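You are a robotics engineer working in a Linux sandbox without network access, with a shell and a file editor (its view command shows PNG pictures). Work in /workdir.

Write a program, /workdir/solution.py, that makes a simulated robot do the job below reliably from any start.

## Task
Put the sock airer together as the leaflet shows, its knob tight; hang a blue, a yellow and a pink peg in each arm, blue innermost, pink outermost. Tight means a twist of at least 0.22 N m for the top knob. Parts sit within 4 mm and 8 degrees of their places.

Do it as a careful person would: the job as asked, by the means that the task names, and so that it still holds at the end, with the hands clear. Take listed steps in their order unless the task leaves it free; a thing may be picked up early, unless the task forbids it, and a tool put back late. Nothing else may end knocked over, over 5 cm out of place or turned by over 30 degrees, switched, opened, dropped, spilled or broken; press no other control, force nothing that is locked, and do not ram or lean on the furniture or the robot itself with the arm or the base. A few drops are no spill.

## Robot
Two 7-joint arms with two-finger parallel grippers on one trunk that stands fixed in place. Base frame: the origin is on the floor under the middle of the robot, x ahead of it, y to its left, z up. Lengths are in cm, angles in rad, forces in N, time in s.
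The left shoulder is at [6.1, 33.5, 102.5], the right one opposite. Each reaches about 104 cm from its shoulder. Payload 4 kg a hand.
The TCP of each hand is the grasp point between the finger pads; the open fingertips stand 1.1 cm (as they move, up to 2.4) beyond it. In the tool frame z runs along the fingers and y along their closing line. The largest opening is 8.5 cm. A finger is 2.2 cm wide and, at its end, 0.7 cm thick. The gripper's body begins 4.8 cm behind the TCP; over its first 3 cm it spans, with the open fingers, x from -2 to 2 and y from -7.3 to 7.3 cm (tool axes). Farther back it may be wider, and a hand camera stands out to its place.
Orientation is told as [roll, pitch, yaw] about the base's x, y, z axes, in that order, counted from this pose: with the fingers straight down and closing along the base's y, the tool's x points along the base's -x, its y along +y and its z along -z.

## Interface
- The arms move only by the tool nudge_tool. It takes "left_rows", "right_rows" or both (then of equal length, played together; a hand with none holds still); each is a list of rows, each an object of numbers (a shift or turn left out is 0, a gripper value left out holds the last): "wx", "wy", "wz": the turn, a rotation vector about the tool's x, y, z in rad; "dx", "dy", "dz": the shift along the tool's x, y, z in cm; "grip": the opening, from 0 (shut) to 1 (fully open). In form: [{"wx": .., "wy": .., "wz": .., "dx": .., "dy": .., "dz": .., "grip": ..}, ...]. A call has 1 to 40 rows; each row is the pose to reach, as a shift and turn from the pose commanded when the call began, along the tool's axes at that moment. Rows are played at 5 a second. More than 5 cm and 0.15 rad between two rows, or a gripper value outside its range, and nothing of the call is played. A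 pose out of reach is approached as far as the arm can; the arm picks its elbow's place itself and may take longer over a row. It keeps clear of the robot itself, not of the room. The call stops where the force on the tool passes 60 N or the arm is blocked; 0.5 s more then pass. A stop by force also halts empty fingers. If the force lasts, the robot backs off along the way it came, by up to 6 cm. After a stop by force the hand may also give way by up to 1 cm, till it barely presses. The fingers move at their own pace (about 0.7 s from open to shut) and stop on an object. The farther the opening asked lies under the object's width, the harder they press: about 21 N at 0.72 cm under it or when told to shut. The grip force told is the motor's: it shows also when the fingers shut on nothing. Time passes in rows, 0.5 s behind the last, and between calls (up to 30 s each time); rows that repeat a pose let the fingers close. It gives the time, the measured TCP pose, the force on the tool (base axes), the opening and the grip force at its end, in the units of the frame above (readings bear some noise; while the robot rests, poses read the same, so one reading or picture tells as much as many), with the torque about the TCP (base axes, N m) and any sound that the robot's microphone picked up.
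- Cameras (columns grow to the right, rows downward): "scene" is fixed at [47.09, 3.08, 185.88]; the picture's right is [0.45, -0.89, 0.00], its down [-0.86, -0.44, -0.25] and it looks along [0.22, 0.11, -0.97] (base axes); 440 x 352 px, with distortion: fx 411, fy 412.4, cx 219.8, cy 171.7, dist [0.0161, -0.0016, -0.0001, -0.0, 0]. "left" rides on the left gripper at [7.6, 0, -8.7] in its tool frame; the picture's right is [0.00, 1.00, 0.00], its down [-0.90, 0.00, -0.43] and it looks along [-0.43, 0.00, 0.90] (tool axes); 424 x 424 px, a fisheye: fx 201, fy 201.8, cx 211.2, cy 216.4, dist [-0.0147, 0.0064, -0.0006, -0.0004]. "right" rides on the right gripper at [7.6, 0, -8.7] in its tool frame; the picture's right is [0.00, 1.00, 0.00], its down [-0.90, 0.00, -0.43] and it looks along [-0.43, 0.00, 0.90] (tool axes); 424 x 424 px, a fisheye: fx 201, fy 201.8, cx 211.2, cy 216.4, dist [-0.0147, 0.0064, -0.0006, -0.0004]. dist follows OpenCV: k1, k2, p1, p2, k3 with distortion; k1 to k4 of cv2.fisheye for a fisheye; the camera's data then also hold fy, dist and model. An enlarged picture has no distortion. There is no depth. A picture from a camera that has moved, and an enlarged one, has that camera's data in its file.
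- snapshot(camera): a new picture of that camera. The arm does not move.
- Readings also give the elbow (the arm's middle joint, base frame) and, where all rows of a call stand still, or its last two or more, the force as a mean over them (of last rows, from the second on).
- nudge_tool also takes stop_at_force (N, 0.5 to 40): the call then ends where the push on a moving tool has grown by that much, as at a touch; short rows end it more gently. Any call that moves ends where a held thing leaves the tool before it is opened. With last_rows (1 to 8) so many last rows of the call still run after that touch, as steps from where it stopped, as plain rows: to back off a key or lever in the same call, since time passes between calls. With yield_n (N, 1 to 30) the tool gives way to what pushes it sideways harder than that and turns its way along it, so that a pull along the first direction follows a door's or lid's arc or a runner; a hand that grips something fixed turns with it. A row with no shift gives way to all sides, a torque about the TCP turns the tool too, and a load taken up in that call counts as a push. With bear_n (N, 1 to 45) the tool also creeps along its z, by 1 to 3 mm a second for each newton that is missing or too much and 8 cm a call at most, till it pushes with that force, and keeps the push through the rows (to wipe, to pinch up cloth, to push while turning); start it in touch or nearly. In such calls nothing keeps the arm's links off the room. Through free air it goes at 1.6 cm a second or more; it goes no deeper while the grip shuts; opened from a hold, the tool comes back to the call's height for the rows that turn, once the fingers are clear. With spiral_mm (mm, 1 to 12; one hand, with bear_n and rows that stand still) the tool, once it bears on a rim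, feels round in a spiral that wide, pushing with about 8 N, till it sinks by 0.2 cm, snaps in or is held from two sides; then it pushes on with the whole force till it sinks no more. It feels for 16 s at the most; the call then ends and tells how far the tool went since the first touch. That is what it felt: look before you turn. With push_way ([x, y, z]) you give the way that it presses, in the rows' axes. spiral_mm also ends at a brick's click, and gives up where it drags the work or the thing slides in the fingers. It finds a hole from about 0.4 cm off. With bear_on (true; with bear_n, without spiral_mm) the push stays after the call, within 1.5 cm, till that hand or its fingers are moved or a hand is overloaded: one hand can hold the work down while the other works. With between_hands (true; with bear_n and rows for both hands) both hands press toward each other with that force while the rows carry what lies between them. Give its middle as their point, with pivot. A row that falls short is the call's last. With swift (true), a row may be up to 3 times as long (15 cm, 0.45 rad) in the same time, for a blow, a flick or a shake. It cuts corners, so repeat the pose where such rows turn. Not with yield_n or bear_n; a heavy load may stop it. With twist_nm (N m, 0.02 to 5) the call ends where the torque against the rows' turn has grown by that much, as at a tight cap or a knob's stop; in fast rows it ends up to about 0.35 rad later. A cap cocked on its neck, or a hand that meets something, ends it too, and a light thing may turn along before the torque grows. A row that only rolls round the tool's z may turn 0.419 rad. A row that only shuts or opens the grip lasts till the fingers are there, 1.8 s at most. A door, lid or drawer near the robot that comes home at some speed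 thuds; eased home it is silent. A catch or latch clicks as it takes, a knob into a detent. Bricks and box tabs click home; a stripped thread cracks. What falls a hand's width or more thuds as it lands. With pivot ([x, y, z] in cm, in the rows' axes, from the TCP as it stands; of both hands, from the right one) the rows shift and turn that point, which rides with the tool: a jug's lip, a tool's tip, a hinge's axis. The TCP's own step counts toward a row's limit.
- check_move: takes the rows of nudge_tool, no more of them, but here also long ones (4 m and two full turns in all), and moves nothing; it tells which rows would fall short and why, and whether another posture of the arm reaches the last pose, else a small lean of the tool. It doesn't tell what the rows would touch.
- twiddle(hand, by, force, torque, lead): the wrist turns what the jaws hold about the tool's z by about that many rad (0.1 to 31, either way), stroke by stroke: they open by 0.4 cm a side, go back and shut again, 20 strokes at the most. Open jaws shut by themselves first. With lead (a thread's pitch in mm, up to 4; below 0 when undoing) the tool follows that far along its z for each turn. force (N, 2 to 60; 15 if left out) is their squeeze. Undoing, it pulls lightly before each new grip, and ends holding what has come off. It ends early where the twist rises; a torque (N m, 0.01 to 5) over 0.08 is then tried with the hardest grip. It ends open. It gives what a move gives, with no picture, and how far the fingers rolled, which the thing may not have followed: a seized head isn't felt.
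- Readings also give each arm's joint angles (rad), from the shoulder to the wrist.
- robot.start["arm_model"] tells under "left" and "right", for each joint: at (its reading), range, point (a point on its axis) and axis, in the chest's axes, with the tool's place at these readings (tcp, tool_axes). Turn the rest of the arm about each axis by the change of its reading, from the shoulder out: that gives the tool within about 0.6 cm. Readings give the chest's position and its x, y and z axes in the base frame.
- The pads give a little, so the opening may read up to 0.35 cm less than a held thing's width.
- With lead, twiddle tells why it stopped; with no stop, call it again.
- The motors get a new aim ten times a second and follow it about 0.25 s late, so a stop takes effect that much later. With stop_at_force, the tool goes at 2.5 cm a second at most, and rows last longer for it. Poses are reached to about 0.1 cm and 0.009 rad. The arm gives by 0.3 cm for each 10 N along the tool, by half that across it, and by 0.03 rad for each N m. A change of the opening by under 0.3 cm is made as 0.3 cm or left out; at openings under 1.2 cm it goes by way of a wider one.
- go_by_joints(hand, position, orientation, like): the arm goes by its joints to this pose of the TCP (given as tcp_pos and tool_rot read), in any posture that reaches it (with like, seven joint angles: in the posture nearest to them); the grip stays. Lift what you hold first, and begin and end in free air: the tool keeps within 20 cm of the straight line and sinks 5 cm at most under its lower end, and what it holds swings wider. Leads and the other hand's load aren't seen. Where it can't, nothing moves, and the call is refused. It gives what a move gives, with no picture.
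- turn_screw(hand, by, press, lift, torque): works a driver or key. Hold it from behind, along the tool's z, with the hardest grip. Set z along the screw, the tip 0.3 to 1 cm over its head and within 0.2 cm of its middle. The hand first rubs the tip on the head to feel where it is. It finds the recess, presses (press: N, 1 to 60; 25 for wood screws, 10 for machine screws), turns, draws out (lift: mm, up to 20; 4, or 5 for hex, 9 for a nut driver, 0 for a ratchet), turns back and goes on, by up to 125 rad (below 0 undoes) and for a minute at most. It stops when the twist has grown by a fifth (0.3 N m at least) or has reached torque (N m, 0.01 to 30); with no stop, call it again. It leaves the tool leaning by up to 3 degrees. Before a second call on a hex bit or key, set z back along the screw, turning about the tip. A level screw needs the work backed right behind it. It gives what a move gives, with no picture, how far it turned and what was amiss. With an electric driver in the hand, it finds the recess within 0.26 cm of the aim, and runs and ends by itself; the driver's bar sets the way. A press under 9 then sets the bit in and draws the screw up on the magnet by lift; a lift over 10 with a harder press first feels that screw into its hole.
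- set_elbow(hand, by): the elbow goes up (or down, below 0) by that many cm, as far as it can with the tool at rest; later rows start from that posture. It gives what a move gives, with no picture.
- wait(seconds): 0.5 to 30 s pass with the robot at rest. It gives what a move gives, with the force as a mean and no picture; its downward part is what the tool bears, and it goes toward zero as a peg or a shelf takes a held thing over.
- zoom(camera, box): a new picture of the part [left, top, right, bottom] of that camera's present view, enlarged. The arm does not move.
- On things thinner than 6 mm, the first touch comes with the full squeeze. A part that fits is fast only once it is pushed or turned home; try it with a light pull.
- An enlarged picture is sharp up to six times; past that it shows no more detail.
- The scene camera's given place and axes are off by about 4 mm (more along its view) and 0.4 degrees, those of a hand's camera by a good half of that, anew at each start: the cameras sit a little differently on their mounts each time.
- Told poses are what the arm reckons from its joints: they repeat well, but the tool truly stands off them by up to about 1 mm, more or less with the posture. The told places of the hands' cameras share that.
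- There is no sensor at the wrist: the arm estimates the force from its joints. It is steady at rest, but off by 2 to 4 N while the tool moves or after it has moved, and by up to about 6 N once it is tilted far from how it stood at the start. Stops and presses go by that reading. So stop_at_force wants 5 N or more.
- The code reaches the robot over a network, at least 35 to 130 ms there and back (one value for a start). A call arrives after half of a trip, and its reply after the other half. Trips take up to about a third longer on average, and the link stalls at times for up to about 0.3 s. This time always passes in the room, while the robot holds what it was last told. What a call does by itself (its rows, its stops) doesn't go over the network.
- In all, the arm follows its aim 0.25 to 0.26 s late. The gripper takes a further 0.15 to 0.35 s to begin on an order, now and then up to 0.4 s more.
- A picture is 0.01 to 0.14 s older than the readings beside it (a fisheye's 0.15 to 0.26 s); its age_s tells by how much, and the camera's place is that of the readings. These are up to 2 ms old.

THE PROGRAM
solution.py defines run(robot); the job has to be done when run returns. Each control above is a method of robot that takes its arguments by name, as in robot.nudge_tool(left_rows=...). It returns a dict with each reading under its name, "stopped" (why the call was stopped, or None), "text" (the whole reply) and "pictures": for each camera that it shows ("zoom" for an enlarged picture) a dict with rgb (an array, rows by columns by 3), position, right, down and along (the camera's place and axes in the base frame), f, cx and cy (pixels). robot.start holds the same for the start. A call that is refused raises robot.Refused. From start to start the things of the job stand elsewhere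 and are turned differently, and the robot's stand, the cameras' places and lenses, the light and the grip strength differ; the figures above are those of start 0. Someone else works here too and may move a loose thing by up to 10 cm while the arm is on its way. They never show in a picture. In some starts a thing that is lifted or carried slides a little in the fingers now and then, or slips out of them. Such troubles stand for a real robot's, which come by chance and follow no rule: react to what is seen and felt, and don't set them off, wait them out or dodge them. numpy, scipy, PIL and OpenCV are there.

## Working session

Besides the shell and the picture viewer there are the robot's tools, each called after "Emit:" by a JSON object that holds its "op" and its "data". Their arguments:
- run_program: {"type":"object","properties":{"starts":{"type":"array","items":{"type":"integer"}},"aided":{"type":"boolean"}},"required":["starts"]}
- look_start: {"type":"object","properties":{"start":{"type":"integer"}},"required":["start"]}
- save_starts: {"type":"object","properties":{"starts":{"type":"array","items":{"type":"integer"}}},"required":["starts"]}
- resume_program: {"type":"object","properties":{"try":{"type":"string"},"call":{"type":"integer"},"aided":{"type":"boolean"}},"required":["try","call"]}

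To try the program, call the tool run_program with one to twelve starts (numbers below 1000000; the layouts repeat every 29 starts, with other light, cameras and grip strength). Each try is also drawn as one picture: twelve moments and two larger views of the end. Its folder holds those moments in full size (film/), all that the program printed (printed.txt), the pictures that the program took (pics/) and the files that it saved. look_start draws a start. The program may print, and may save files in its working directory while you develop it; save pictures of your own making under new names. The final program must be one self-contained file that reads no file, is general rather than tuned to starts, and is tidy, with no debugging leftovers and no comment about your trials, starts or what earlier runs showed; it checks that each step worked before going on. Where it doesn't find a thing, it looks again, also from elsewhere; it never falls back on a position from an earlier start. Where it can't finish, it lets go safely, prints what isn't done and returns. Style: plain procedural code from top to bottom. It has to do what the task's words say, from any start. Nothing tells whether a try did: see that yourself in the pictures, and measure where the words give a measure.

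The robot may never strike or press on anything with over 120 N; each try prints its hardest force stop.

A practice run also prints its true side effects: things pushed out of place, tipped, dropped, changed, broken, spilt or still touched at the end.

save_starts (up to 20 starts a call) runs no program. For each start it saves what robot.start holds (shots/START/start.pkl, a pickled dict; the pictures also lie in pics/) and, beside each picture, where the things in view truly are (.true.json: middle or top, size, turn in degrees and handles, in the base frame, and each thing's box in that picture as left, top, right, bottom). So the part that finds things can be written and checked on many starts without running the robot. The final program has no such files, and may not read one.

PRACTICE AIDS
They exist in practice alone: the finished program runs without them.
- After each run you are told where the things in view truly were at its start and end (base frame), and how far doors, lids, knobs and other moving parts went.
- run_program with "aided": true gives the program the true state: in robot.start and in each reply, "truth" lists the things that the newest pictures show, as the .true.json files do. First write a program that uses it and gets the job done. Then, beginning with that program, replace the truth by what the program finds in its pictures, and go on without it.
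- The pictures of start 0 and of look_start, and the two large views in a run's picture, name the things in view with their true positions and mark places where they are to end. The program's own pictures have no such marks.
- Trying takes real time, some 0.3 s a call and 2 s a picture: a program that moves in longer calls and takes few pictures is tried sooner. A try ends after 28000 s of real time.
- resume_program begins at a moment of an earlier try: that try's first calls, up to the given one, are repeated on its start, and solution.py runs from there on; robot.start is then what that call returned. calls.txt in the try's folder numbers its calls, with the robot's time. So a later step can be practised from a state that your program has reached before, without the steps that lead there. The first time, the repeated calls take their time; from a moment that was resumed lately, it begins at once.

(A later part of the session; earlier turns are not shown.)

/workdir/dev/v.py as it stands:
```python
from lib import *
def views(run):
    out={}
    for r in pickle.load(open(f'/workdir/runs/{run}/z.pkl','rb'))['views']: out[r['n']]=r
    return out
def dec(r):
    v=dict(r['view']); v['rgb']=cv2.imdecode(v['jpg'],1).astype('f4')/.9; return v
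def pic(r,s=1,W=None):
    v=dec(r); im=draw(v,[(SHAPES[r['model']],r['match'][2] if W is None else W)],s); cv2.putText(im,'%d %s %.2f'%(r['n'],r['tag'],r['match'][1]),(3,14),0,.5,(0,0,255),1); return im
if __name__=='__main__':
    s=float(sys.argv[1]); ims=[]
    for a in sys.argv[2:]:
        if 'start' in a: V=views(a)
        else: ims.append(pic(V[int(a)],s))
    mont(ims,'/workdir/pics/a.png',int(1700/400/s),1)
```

View /workdir/pics/a.png

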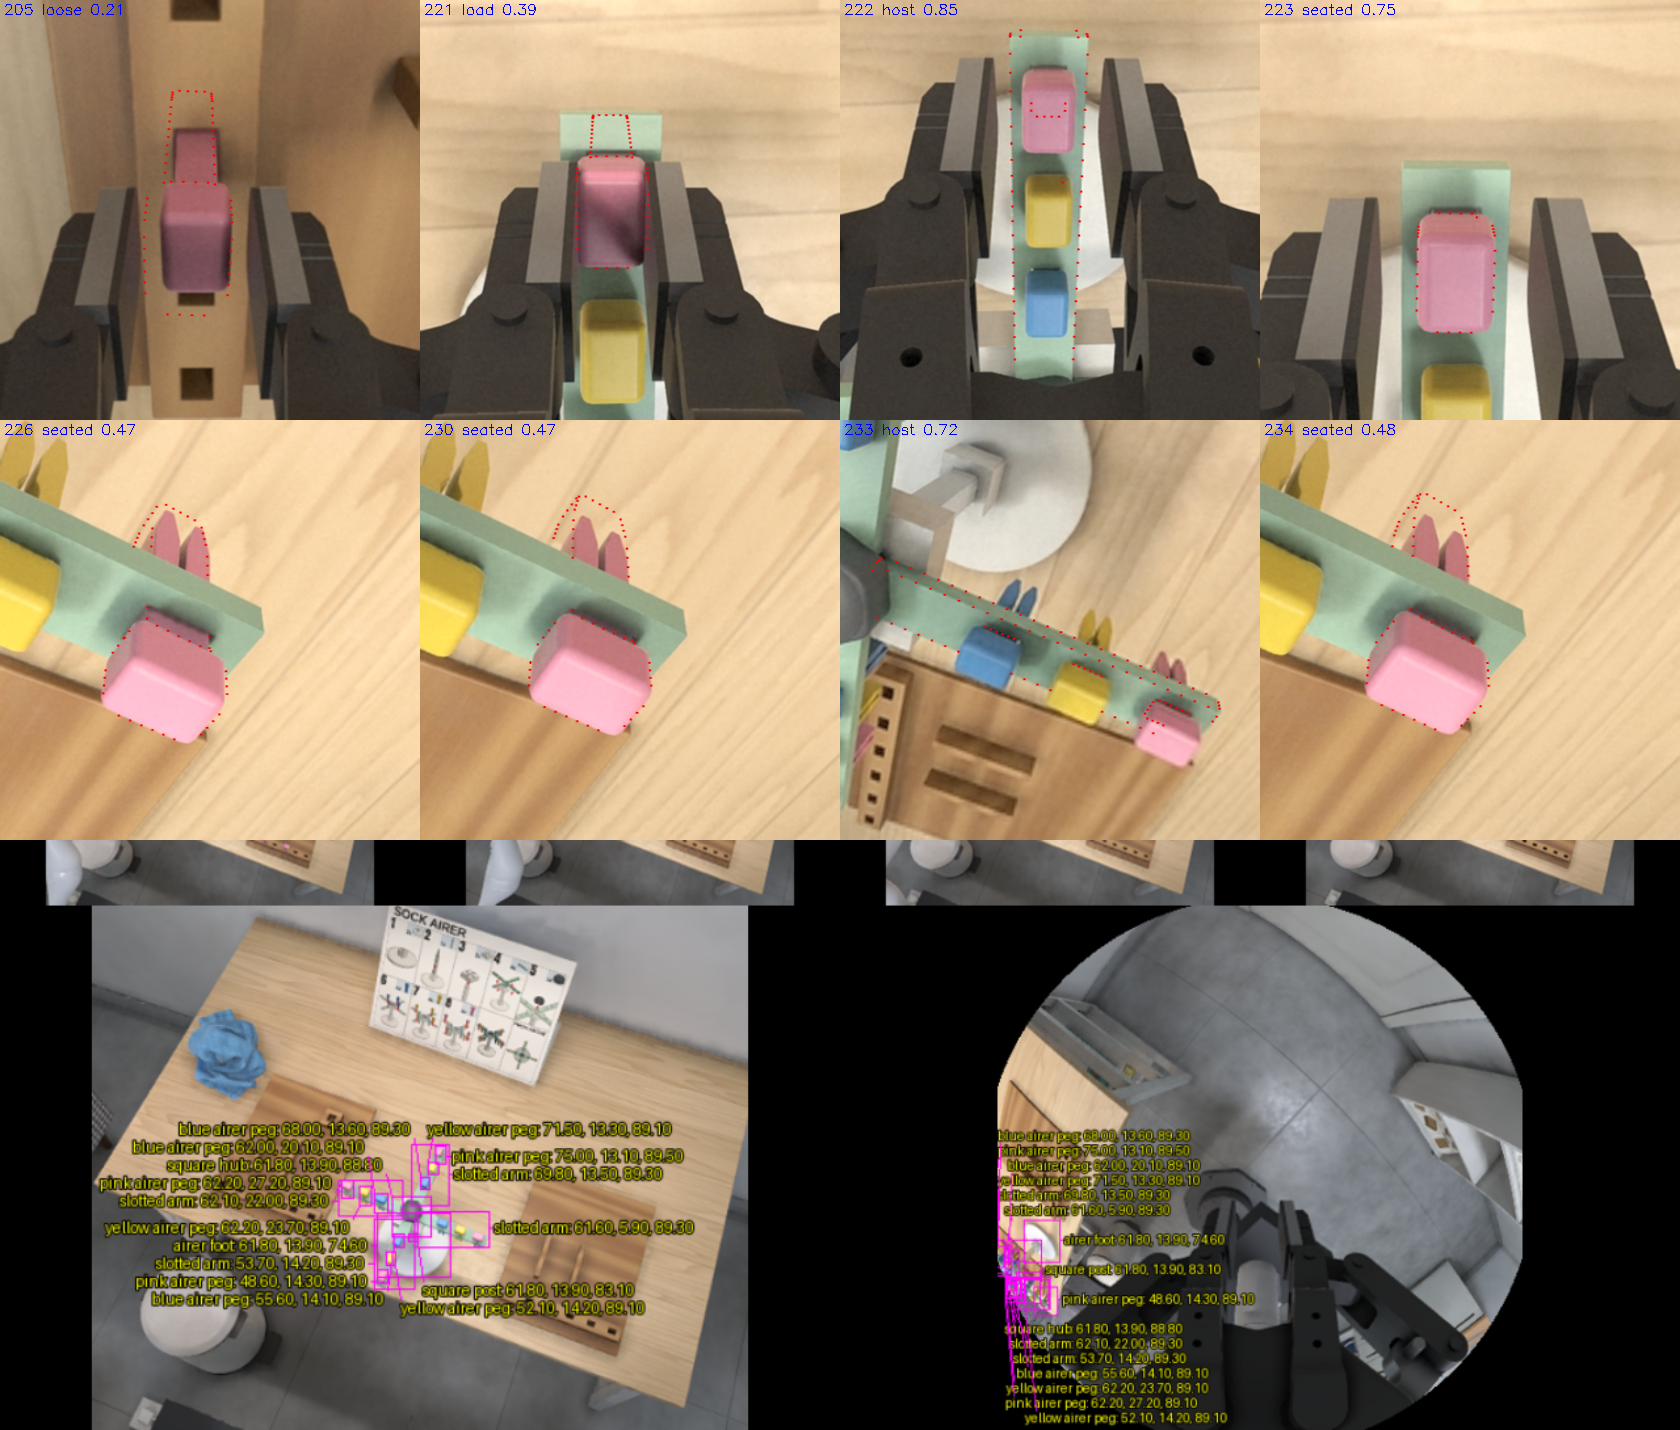

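```bash
cd /workdir && sed -n '1,/^def stance_costs/p' src/50_plan.py | grep -v '^$' | sed -n '1,200p'
```

```text
# ---------------------------------------------------------------- choosing grasps
FINGER_ROOM = 0.9
HOVER = pose((0, 0, -6))
CAMERA = np.array([7.6, 0, -8.7, 1])
HANDOVER_COST, PUT_DOWN_COST = 4.0, 25.0
# How many like positions a part has in its seat, and how far above the seat it first meets its host.
SYMMETRY = {"foot": 1, "post": 4, "hub": 4, "arm": 1, "knob": 12, "peg": 2}
ENTRY = {"foot": 0.0, "post": 3.0, "hub": 4.4, "arm": 2.0, "knob": 1.4, "peg": 4.6}
def fan(site, closing, inward, width, depths, most_lean, cost=0.0, room=FINGER_ROOM):
    """Grasps that lean about the closing line; the fingers pass the site by depth in the inward direction."""
    grasps = []
    for lean, depth, side in itertools.product(np.arange(-most_lean, most_lean + 1, 15) * DEG, depths, (1, -1)):
        along = turn(lean * closing) @ inward
        tip = site + inward * (depth - 0.45 - 0.65 * abs(np.sin(lean))) + 0.45 * along
        rotation = np.c_[side * np.cross(closing, along), side * closing, along]
        grasps.append((pose(tip - fingertip(width) * along, rotation), width, width + room, cost))
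    return grasps
def skewed(site, closing, inward, width, depth, most_lean, skews):
    """Fans that are rolled or yawed off the faces by pairs of angles; the part turns to fit as the fingers shut."""
    fans = []
    for (roll, yaw), side in itertools.product(skews, (1, -1)):
        skew = turn(side * roll * np.cross(closing, inward)) @ turn(side * yaw * inward)
        fans.append(fan(site, skew @ closing, skew @ inward, width, [depth], most_lean,
                        1.5 + 4 * (roll + abs(yaw)), 1.1 + roll + 2 * abs(yaw)))
    return fans
def grasp_list(kind):
    sideways = [(X, Y), (X, -Y), (Y, X), (Y, -X)]
    if kind == "foot":
        fans = [fan(3.7 * Z, closing, -Z, 3.2, [1.2], 45) for closing in (X, Y)]
    elif kind == "post":
        fans = [fan(12.5 * Z, closing, -Z, 1.6, [1.3], 30) for closing in (X, Y)]
        fans += [fan(z * Z, *way, 1.6, [0.65, 1.3], 60) for way in sideways for z in (3, 7.5, 11.5)]
        for way, z in itertools.product(sideways, (2, 11.5)):
            fans += skewed(z * Z, *way, 1.6, 0.4, 45, [(0.3, 0), (0, 0.3), (0, 0.6), (0.3, 0.6), (0.3, -0.6)])
    elif kind == "hub":
        fans = [fan(aside * np.cross(closing, Z), closing, inward, 5.6, [0.2, 0.8], 60, abs(aside))
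                for closing in (X, Y) for inward in (Z, -Z) for aside in (-1.6, 0, 1.6)]
        fans += [fan(0 * Z, *way, 5.6, [-0.8], 30, 1.0) for way in sideways]
        for closing, inward in itertools.product((X, Y), (Z, -Z)):
            fans += skewed(0 * Z, closing, inward, 5.6, 0.3, 60, [(0.15, 0), (0, 0.3), (0.15, 0.4), (0.15, -0.4)])
    elif kind == "knob":
        fans = [fan(0.8 * Z, turn(Z * angle * DEG) @ X, inward, 4.05, [0.55], 75)
                for angle in range(15, 180, 30) for inward in (Z, -Z)]
        fans += [fan(1.1 * Z, Z, turn(Z * angle * DEG) @ X, 2.2, [0.7], 0, 1.0) for angle in range(0, 360, 15)]
    elif kind == "peg":
        fans = [fan(-0.7 * Z, Y, -Z, 1.4, [0.45], 60), fan(-0.7 * Z, X, -Z, 2.0, [0.15, 0.45], 60, 0.5)]
        for closing, inward in sideways:
            fans.append(fan(-0.6 * Z, closing, inward, closing @ (2.0, 1.4, 0), [0.5], 60, 0.7))
            shank = closing @ (1.4, 0.9, 0)
            fans.append(fan(-4.4 * Z, closing, inward, shank, [0.35, 0.6], 60, 0.5))
            fans.append(fan(-3 * Z, Z, inward, 6.0, [0.35], 60, 2.0, 1.2))
            fans += skewed(-3 * Z, Z, inward, 6.0, 0.3, 67.5, [(0, 0.2), (0, 0.45)])
            fans += skewed(-5.3 * Z, closing, inward, shank, 0.3, 67.5, [(0.2, 0), (0, 0.25), (0, 0.55)])
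            fans += skewed(-2.7 * Z, closing, inward, shank, 0.2, 45, [(0.2, 0), (0.4, 0), (0, 0.35)])
    else:
        fans = [fan(x * X, Y, inward, 2.2, [0.25, 0.6, 1.1], 75)
                for x in (-5.2, -4.4, -3.4, 0, 3.4, 5.6) for inward in (Z, -Z)]
        fans += [fan(x * X, Y, inward, 2.2, [0.2, 0.5], 30, 0.7, 0.5) for x in range(-6, 7) for inward in (Z, -Z)]
        fans += [fan(x * X, Z, inward, 0.8, [-0.2, 0.3, 0.9], 60) for x in (-3.9, 0, 3.4, 6) for inward in (Y, -Y)]
        fans += [fan(TENON * X - 1.5 * Z, *way, 1.0, [0.45], 45, 1.0) for way in sideways + [(X, Z), (Y, Z)]]
        for skew, x, side in itertools.product((-0.6, -0.3, 0.3, 0.6), (-5.8, -4.6, 0, 5.6), (1, -1)):
            _, across, up = turn(X * skew).T
            fans.append(fan(x * X, across, side * up, 2.2, [0.6], 30, 6 * abs(skew), 1.1))
            fans.append(fan(x * X, up, side * across, 0.8, [0.4], 30, 6 * abs(skew), 1.8))
            fans.append(fan(x * X, turn(Z * skew) @ Y, side * Z, 2.2, [0.25], 45, 8 * abs(skew), 1 + 3 * abs(skew)))
    return sum(fans, [])
def grasp_table(kind, grasps):
    """The grasps as arrays, with the hand's boxes in the part's frame and costs for holding and for seating."""
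    poses, widths, openings, costs = map(np.array, zip(*grasps))
    solids = SHAPES[kind]["solids"]
    hands = np.array([placed(where, hand_solids(opening, width)) for where, width, opening, _ in grasps])
    pad = np.array([(x, 0, -z) for x in np.linspace(-0.95, 0.95, 8) for z in np.arange(0.05, 3, 0.1)])
    points = np.array([apply(where, pad + fingertip(width) * Z) for where, width in zip(poses, widths)])
    local = np.einsum("bak,gpbk->gpba", solids[:, 6:].reshape(-1, 3, 3), points[:, :, None] - solids[:, :3])
    contact = 6.6 * (np.abs(local) < solids[:, 3:6]).all(3).any(2).mean(1)
    palm = gaps(hands[:, 8], solids, 1.0)
    holding = np.where(palm > 0.2, costs + (1.1 / (contact + 0.1)) ** 2, np.inf)
    lean = np.arccos(np.clip(-poses[:, 2, 2], -1, 1))
    spot = TENON * X * (kind == "arm")
    lever = length((points[:, 95] - spot)[:, :2])
    camera = (poses @ CAMERA)[:, :2] - spot[:2]
    # The camera should see the end that goes in; an arm's tenon shows from its own side only.
    blindness = np.clip(1 + camera[:, 0] / 6, 0, 1) * 2 if kind == "arm" else np.clip(1 - length(camera) / 7.5, 0, 1)
    seating = (lean / (55 * DEG)) ** 2 + (lever / 2.5) ** 2 + (1.8 if kind == "peg" else 1.2) * blindness
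    by_the_shank = (kind == "peg") & (points[:, 95, 2] < -2)
    return {"poses": poses, "widths": widths, "openings": openings, "hands": hands, "holding": holding,
            "seating": np.where((lean < 80 * DEG) & ~by_the_shank, seating, np.inf)}
def obstacles(*subjects):
    """The table, the leaflet and all things but the subjects, as boxes."""
    known = [thing for thing in things("loose", "fitted", "missing", "fixed") if thing not in subjects]
    return np.concatenate([TABLE_TOP, state["leaflet"], solids_of(known)])
def bench_frame():
    """Midway between the two racks, with x along them and y away from the robot."""
    first, second = (thing["pose"] for thing in state["things"] if thing["kind"] == "board")
    return blend(first, second, 0.5)
def exposure(poses):
    """How likely a part that slips out of the fingers at these poses is to go over the table's edge."""
    places = apply(inverse(bench_frame()), poses[..., :3, 3])
    return np.clip(1 - (places[..., 1] + 6) / (4 + 0.5 * np.abs(places[..., 2])), 0, 1) ** 2
def crowding(hands, solids):
    """A cost for how near each of several sets of the hand's boxes comes to the solids."""
    margins = np.array([0, 0, 0.1, 0.15] * 2 + [0.5] * 6)
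    room = gaps(hands.reshape(-1, 15), solids, 1.3).reshape(-1, len(margins)) - margins
    costs = (0.7 * np.exp(-np.maximum(room, 0) / 0.09) + 0.2 * np.maximum(0.8 - room, 0) + 8 * np.maximum(-room, 0))
    return np.where(room.min(1, initial=1) > -0.45, costs.sum(1), np.inf)
def stance_costs(table, where, solids, base, rise):
```

```bash
cd /workdir && dev/lg 037_start133 50 290 170 | head -70
```

```text
 54 81 survey s3 right cpu 9 missing []
 54 81 ALIGN scene 0.59 [0.47 0.43 0.25] [0.12 -0.11 -0.07]
 54 81 STEP 0 foot 1 real 544 cpu 94
 54 81 STEP 1 post 1 real 546 cpu 95
 54 81 way post left cost 1.6 g94 at [0. -0.69 13.19] z [0. 0.5 -0.87] y [1. 0. 0.] hold 0.1
 60 108 v4 loose left q0.71 e6.8 post#3 [84.96 46.3 81.86] y-80.4 t0.3 ERR [-0.04 0.2 0.06] y1 t0
 64 115 press None left [-0.05 0.01 -0.04] F [0.5 1.2 0.6] 
 65 115 v5 loose left q0.69 e7.6 post#3 [84.94 46.27 81.86] y-80.4 t0.4 ERR [-0.06 0.17 0.06] y1 t0
 69 119 v6 load left q0.45 e1.8 post#3 [84.75 46.15 85.02] y-80.3 t5.7
 69 119 way post left cost 1.4 g0 at [-0. -0.71 13.14] z [0. 0.5 -0.87] y [1. 0. 0.] hold 0.1
 72 126 v7 host left q0.80 e19.3 foot#2 [65.13 19.18 74.5] y40.4 t0.2 ERR [0.03 0.18 -0.1] y-1 t0
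 74 126 v8 load left q0.40 e1.9 post#3 [64.24 22.12 87.37] y-137.4 t9.1
 78 133 press None left [0.54 0.2 4.54] F [6. 5.4 -0.1] off seat [0.98 0.68 3.44]
 80 133 v9 load left q0.40 e2.4 post#3 [64.5 21. 86.7] y-139.1 t20.7
 81 135 way post left cost 1.4 g0 at [-0. -0.71 13.14] z [0. 0.5 -0.87] y [1. 0. 0.] hold 0.1
 82 138 SHORT left [63.4 21.84 91.54] [63.27 20.97 93.29] angle 0.05 [-0.53 0.72 -0.84 1.62 0.18 0.61 0.67] [50.52 0.72 0.5 1.21] clock: 137.9 left_tcp_pos: [63.27, 20.97
 82 138 route left n [21, 3, 23] room 1.5 (2.5 1.5) strain [0.1, 0.0, 0.1] cpu 0.1
 83 140 SHORT left [63.27 20.97 112.] [63.4 20.95 110.08] angle 0.03 [-0.5 0.56 -0.89 1.25 0.09 1.1 0.62] [59.29 1.16 0.82 0.91] clock: 139.7 left_tcp_pos: [63.4, 20.95, 
 84 142 ! go_by_joints left None None [63.4, 21.82, 112.01] F [-0.7, 0.9, -2.2] M [-0.32, -0.14, 0.1]
 88 147 v10 host left q0.86 e20.8 foot#2 [64.46 18.82 74.5] y42.7 t0.4 ERR [0.06 0.22 -0.1] y-1 t0
 90 147 v11 load left q0.48 e2.4 post#3 [63.02 22.16 87.48] y-139.7 t12.0
 94 154 press None left [0.01 -0.05 3.79] F [0.3 2.1 0.5] off seat [0.02 -0.07 2.94]
 96 154 v12 load left q0.43 e3.5 post#3 [63.17 20.12 86.43] y-137.5 t22.2
 96 154 moved in hand [-0.18 0.01 -0.14] [0.04 -1.63 0.02] op 1.0
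 97 157 way post left cost 1.6 g0 at [-0.03 -0.51 13.06] z [0. 0.53 -0.85] y [1. -0. 0.] hold 0.1
 100 163 v13 host left q0.80 e18.2 foot#2 [64.42 18.77 74.54] y42.0 t0.1 ERR [0.02 0.17 -0.06] y-2 t0
 102 163 v14 load left q0.43 e3.5 post#3 [61.93 15.35 87.42] y-47.4 t22.1
 106 171 press None left [0.03 0.05 3.82] F [-0.9 -1.6 0.1] off seat [0.17 0.09 2.9]
 108 171 v15 load left q0.49 e3.7 post#3 [63.58 17.96 86.19] y-47.9 t15.0
 109 174 way post left cost 1.6 g0 at [-0.03 -0.52 13.04] z [0. 0.54 -0.84] y [1. -0. 0.] hold 0.1
 112 178 v16 host left q0.82 e20.9 foot#2 [64.42 18.76 74.57] y43.3 t0.3 ERR [0.02 0.16 -0.03] y-1 t0
 114 178 v17 load left q0.46 e3.2 post#3 [67.59 11.8 87.48] y-48.0 t11.5
 114 178 moved in hand [-0.18 0. -0.11] [0. -11.73 -0.01] op 1.0
 118 183 v18 load left q0.47 e4.0 post#3 [62.97 17.14 88.59] y-46.6 t9.7
 118 183 moved in hand [-0.19 0.01 -0.19] [0.03 -3.04 0.02] op 1.0
 119 185 SHORT left [64.26 18.62 90.53] [64.2 18.09 92.05] angle 0.01 [1.18 0.92 0.97 1.6 0.14 0.64 -1.41] [52.65 1. 0.41 -1.9] clock: 185.3 left_tcp_pos: [64.2, 18.09, 9
 119 185 PRINT Trying again: the left hand did not get where it was sent.
 120 189 SHORT left [67.46 45.5 98.] [67.42 46.16 95.48] angle 0.02 [-0.17 0.53 0.09 1.56 -0.11 0.58 0.11] [52.74 0.58 0.54 0.02] clock: 189.0 left_tcp_pos: [67.42, 46.16
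 120 189 route left n [19, 3, 17] room 2.5 (2.5 2.5) strain [0.0, 0.0, 0.0] cpu 0.0
 122 192 ! go_by_joints left None None [67.51, 45.5, 111.96] F [-0.3, 1.8, -1.4] M [-0.34, -0.04, 0.09]
 151 196 survey s19 scene cpu 34 missing ['yellow peg', 'pink peg']
 151 196 STEP 2 post 1 real 853 cpu 145
 151 196 way post left cost 2.4 g0 at [-0.04 -0.34 12.85] z [0. 0.74 -0.67] y [1. -0. 0.] hold 0.1
 154 232 v20 host left q0.03 e-11.6 foot#2 [64.4 18. 74.6] y43.4 t0.0
 154 232 PRINT Trying again: the foot is not in its place.
 184 242 survey s21 scene cpu 17 missing ['yellow peg', 'pink peg']
 184 242 STEP 3 post 1 real 946 cpu 165
 184 242 way post left cost 2.4 g0 at [-0.04 -0.34 12.85] z [0. 0.74 -0.67] y [1. -0. 0.] hold 0.1
 187 266 v22 host left q0.02 e-3.9 foot#2 [64.06 18.44 74.6] y43.9 t0.1
 187 266 PRINT Trying again: the foot is not in its place.
 192 280 press None left [0.06 0.06 0.13] F [-1.5 2.6 2.6] off seat [19.72 11.87 -1.54]
 222 290 survey s23 scene cpu 49 missing []
 222 290 STEP 4 post 1 real 1097 cpu 217
 222 290 way post left cost 2.7 g228 at [0. 1.64 12.88] z [0. -0.71 -0.71] y [1. 0. 0.] hold 0.2
 226 330 v24 loose left q0.87 e19.6 post#3 [81.24 35.62 72.84] y-150.2 t90.0 ERR [-0.06 0.12 0.04] y-0 t0
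 230 338 press None left [-0.02 0.03 -0.03] F [-0.9 2.3 0.7] 
 231 338 v25 loose left q0.85 e16.6 post#3 [81.24 35.62 72.84] y-150.1 t90.0 ERR [-0.06 0.12 0.04] y-0 t0
 234 341 v26 load left q0.81 e15.5 post#3 [81.28 35.62 75.04] y-150.2 t89.7 ERR [-0.02 0.12 0.04] y-0 t-0
 234 341 way post left cost 0.7 g0 at [0.01 1.63 12.99] z [0. -0.7 -0.71] y [1. -0. 0.] hold 0.2
 237 349 v27 host left q0.01 e-19.4 foot#2 [64.36 18.74 74.6] y42.7 t0.0
 237 349 PRINT Trying again: the foot is not in its place.
 241 360 press None left [0.09 -0.01 2.91] F [-1.7 1.7 1.6] 
 273 373 survey s28 scene cpu 25 missing []
 273 373 STEP 5 foot 1 real 1230 cpu 248
 273 373 way foot left cost 0.1 g6 at [0. 0. 4.81] z [0. 0. -1.] y [1. 0. 0.] hold 0.0
 279 411 v29 loose left q0.75 e19.7 foot#2 [67.35 38.29 74.6] y-70.0 t0.0 ERR [-0.05 0.09 -0.] y1 t0
 283 418 press None left [-0.06 0.02 -0.03] F [0.5 1.7 1.3] 
 284 418 v30 loose left q0.83 e22.2 foot#2 [67.39 38.29 74.6] y-70.9 t0.0 ERR [-0.01 0.09 -0.] y0 t0
 289 428 v31 loose left q0.83 e24.0 foot#2 [69.42 22.79 74.59] y-59.8 t0.0 ERR [-0.08 0.09 -0.01] y1 t0
 289 428 STEP 6 post 1 real 1279 cpu 251
```

```bash
cd /workdir/dev && python v.py 0.84 037_start133 5 6 7 8 9 10 11 12 14 15 16 17 18 20 22
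```

```text
(no output)
```

View /workdir/pics/a.png

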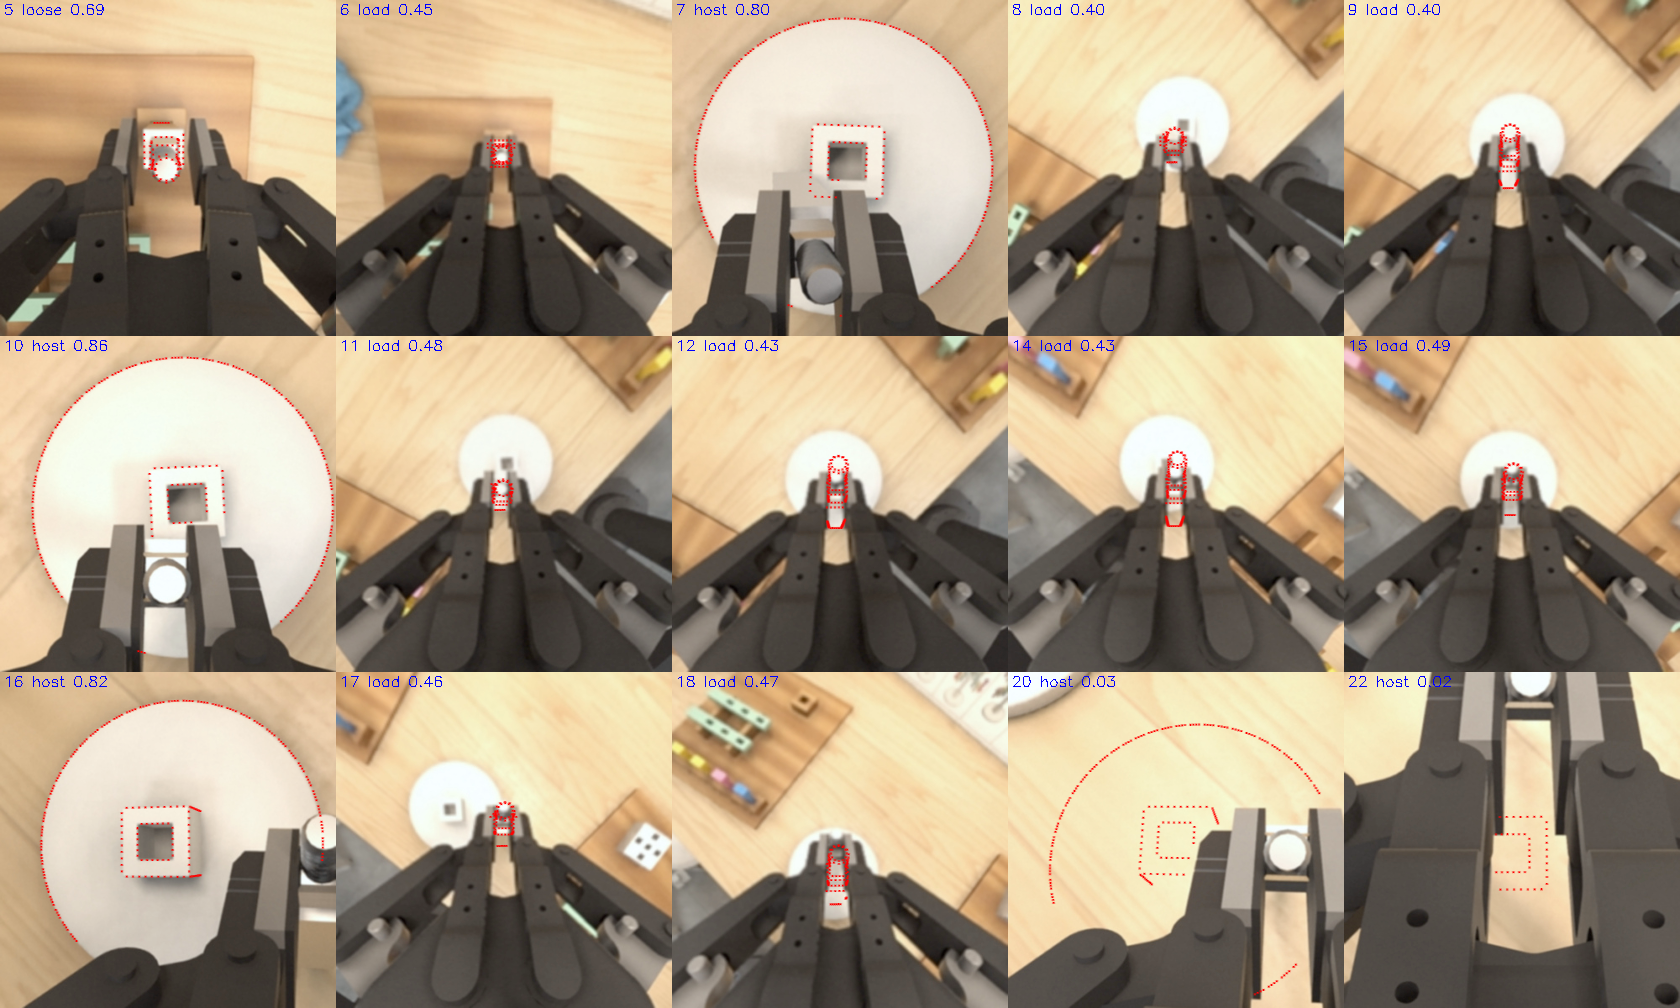

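```bash
cd /workdir && grep "moved in hand" runs/037_start133/log.txt | head -9 | cut -c1-120; sed -n '/^def post_shape/,/^$/p' src/12_parts.py; for d in runs/03[27]*; do grep -m1 "way post" $d/log.txt | cut -c13-130; done | sed 's/  */ /g' | sort -k6 | awk '{print $3,$5,$6,$7,$8,$9,$10,$11,$12,$13,$14,$15,$16}' ; sed -n '/^def best_way/,/^def /p' src/50_plan.py
```

```text
  69    119      moved in hand [ 0. -0.  0.] [0. 0. 0.] op 1.0
  74    126      moved in hand [ 0. -0.  0.] [0. 0. 0.] op 1.04
  80    133      moved in hand [ 0. -0.  0.] [0. 0. 0.] op 1.12
  90    147      moved in hand [-0.    0.02 -0.03] [ 0.09 -0.59  0.05] op 1.0
  96    154      moved in hand [-0.18  0.01 -0.14] [ 0.04 -1.63  0.02] op 1.0
 102    163      moved in hand [-0.  0. -0.] [0. 0. 0.] op 1.0
 108    171      moved in hand [ 0.01 -0.   -0.02] [ 0.01 -0.62  0.  ] op 1.0
 114    178      moved in hand [-0.18  0.   -0.11] [  0.   -11.73  -0.01] op 1.0
 118    183      moved in hand [-0.19  0.01 -0.19] [ 0.03 -3.04  0.02] op 1.0
def post_shape():
    body = loft([rectangle(0.62, 0.62, 0), rectangle(0.8, 0.8, 0.3), rectangle(0.8, 0.8, 13.5)])
    spigot = loft([rectangle(0.5, 0.5, 13.5), rectangle(0.5, 0.5, 15.3), rectangle(0.39, 0.39, 15.7)], skip=(0,))
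    stud = loft([rectangle(0.001, 0.001, 15.8), rectangle(0.001, 0.001, 17.7)], 0.38, skip=(0, 1))
    crown = loft([circle(0.38, 17, 12), circle(0.38, 17.8, 12), circle(0.3, 17.9, 12)], ribs=False, skip=(0,))
    solids = boxes((-0.8, 0.8, -0.8, 0.8, 0.2, 13.5), (-0.5, 0.5, -0.5, 0.5, 13, 15.3),
                   (-0.32, 0.32, -0.32, 0.32, 15, 17.9))
    return shape([body, rim(rectangle(0.5, 0.5, 13.5), Z), spigot, stud, crown], solids)

left 0.1 g4 at [ 0. 0. 13.6] z [ 0. 0. -1.]
right 1.4 g57 at [ 0. -1.34 9.19] z [ 0. 0.5 -0.87]
left 1.8 g58 at [ 0. -0.69 9.19] z [ 0. 0.5 -0.87]
left 2.6 g58 at [ 0. -0.69 9.19] z [ 0. 0.5 -0.87]
left 0.8 g6 at [ 0. -0.51 13.71] z [ 0. 0.26 -0.97]
left 0.8 g6 at [ 0. -0.51 13.71] z [ 0. 0.26 -0.97]
left 0.8 g6 at [ 0. -0.51 13.71] z [ 0. 0.26 -0.97]
left 0.8 g6 at [ 0. -0.51 13.71] z [ 0. 0.26 -0.97]
left 0.9 g6 at [ 0. -0.51 13.71] z [ 0. 0.26 -0.97]
left 0.9 g6 at [ 0. -0.51 13.71] z [ 0. 0.26 -0.97]
left 0.9 g6 at [ 0. -0.51 13.71] z [ 0. 0.26 -0.97]
left 1.0 g6 at [ 0. -0.51 13.71] z [ 0. 0.26 -0.97]
left 1.1 g6 at [ 0. -0.51 13.71] z [ 0. 0.26 -0.97]
left 1.1 g6 at [ 0. -0.51 13.71] z [ 0. 0.26 -0.97]
left 1.1 g6 at [ 0. -0.51 13.71] z [ 0. 0.26 -0.97]
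left 1.2 g6 at [ 0. -0.51 13.71] z [ 0. 0.26 -0.97]
left 1.2 g6 at [ 0. -0.51 13.71] z [ 0. 0.26 -0.97]
left 1.2 g6 at [ 0. -0.51 13.71] z [ 0. 0.26 -0.97]
left 1.4 g6 at [ 0. -0.51 13.71] z [ 0. 0.26 -0.97]
left 1.7 g6 at [ 0. -0.51 13.71] z [ 0. 0.26 -0.97]
left 1.6 g94 at [ 0. -0.69 13.19] z [ 0. 0.5 -0.87]
left 1.7 g94 at [ 0. -0.69 13.19] z [ 0. 0.5 -0.87]
left 1.8 g94 at [ 0. -0.69 13.19] z [ 0. 0.5 -0.87]
left 1.8 g94 at [ 0. -0.69 13.19] z [ 0. 0.5 -0.87]
def best_way(part, where, table, before):
    """How to get a part into its seat from grasps with these costs so far.

    It goes straight into one of its like positions, or to a meeting with the other hand, or else is put down first.
    """
    totals = before + seating_costs(part, where, table)
    position, side, grasp = np.unravel_index(totals.argmin(), totals.shape)
    best = {"cost": totals.min(), "hand": HANDS[side], "grasp": grasp, "position": position, "meeting": None}
    if part["kind"] == "foot" or best["cost"] <= before.min() + HANDOVER_COST + 1.5:
        return best
    if best["cost"] > before.min() + PUT_DOWN_COST:
        side, grasp = np.unravel_index(before.argmin(), before.shape)
        best.update(cost=before.min() + PUT_DOWN_COST, hand=HANDS[side], grasp=grasp, position=None)
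    after = seating_costs(part, where, state["grasps"][part["kind"]]).min(0)
    for passes, (side, hand) in itertools.product((1, 2), enumerate(HANDS)):
        if before[side].min() + passes * (HANDOVER_COST + 1) + after[(side + passes) % 2].min() < best["cost"]:
            onward = after[1 - side] if passes == 1 else passing_costs(part, OTHER[hand], after[side])
            cost, grasp, taken, meeting = best_handover(part, hand, table, before[side], onward)
            if cost < best["cost"]:
                best.update(cost=cost, hand=hand, grasp=grasp, position=None, meeting=meeting, taken=taken)
    return best


def cheapest_pairing(costs):
```

```bash
cd /workdir; ls; ls src dev; wc -l src/*; ls runs | head -50
```

```text
dev
pics
runs
shots
solution.py
src
start0
dev:
b1.py
b2.py
b3.py
b4.py
b5.py
b6.py
b7.py
b8.py
build.py
c1.py
c2.py
c3.py
c4.py
c5.py
cal.py
cal2.py
col.py
dimlib.py
dims.py
dims2.py
dims3.py
dr.py
e1.py
ed.py
fing_run.py
g1.py
gu.py
hooks.py
j.py
j2.py
kin_test.py
knobs.pkl
lg
lib.py
mc.py
meas.py
mont.py
pl.py
ps.py
q1.py
q2.py
q3.py
r1.py
r2.py
sc.py
st.py
sv.py
t1.py
t10.py
t11.py
t12.py
t13.py
t14.py
t15.py
t16.py
t2.py
t20.py
t21.py
t22.py
t3.py
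t4.py
t5.py
t6.py
t7.py
t8.py
t9.py
tab.py
v.py
x1.py
x2.py
x3.py
x4.py
x5.py
x6.py
x7.py
x8.py
x9.py
x_base.py
zshow.py

src:
00_head.py
10_models.py
12_parts.py
20_fit.py
30_robot.py
40_survey.py
50_plan.py
60_move.py
70_act.py
   164 src/00_head.py
    47 src/10_models.py
   115 src/12_parts.py
   174 src/20_fit.py
   286 src/30_robot.py
   365 src/40_survey.py
   313 src/50_plan.py
   229 src/60_move.py
   492 src/70_act.py
  2185 total
032_start115
032_start116
032_start117
032_start118
032_start121
032_start122
032_start123
032_start126
032_start127
032_start128
032_start130
032_start4
036_start126
036_start202
036_start210
036_start216
036_start218
036_start235
036_start237
036_start251
037_start123
037_start126
037_start132
037_start133
037_start134
037_start136
037_start139
037_start140
037_start141
037_start210
037_start235
037_start237
```

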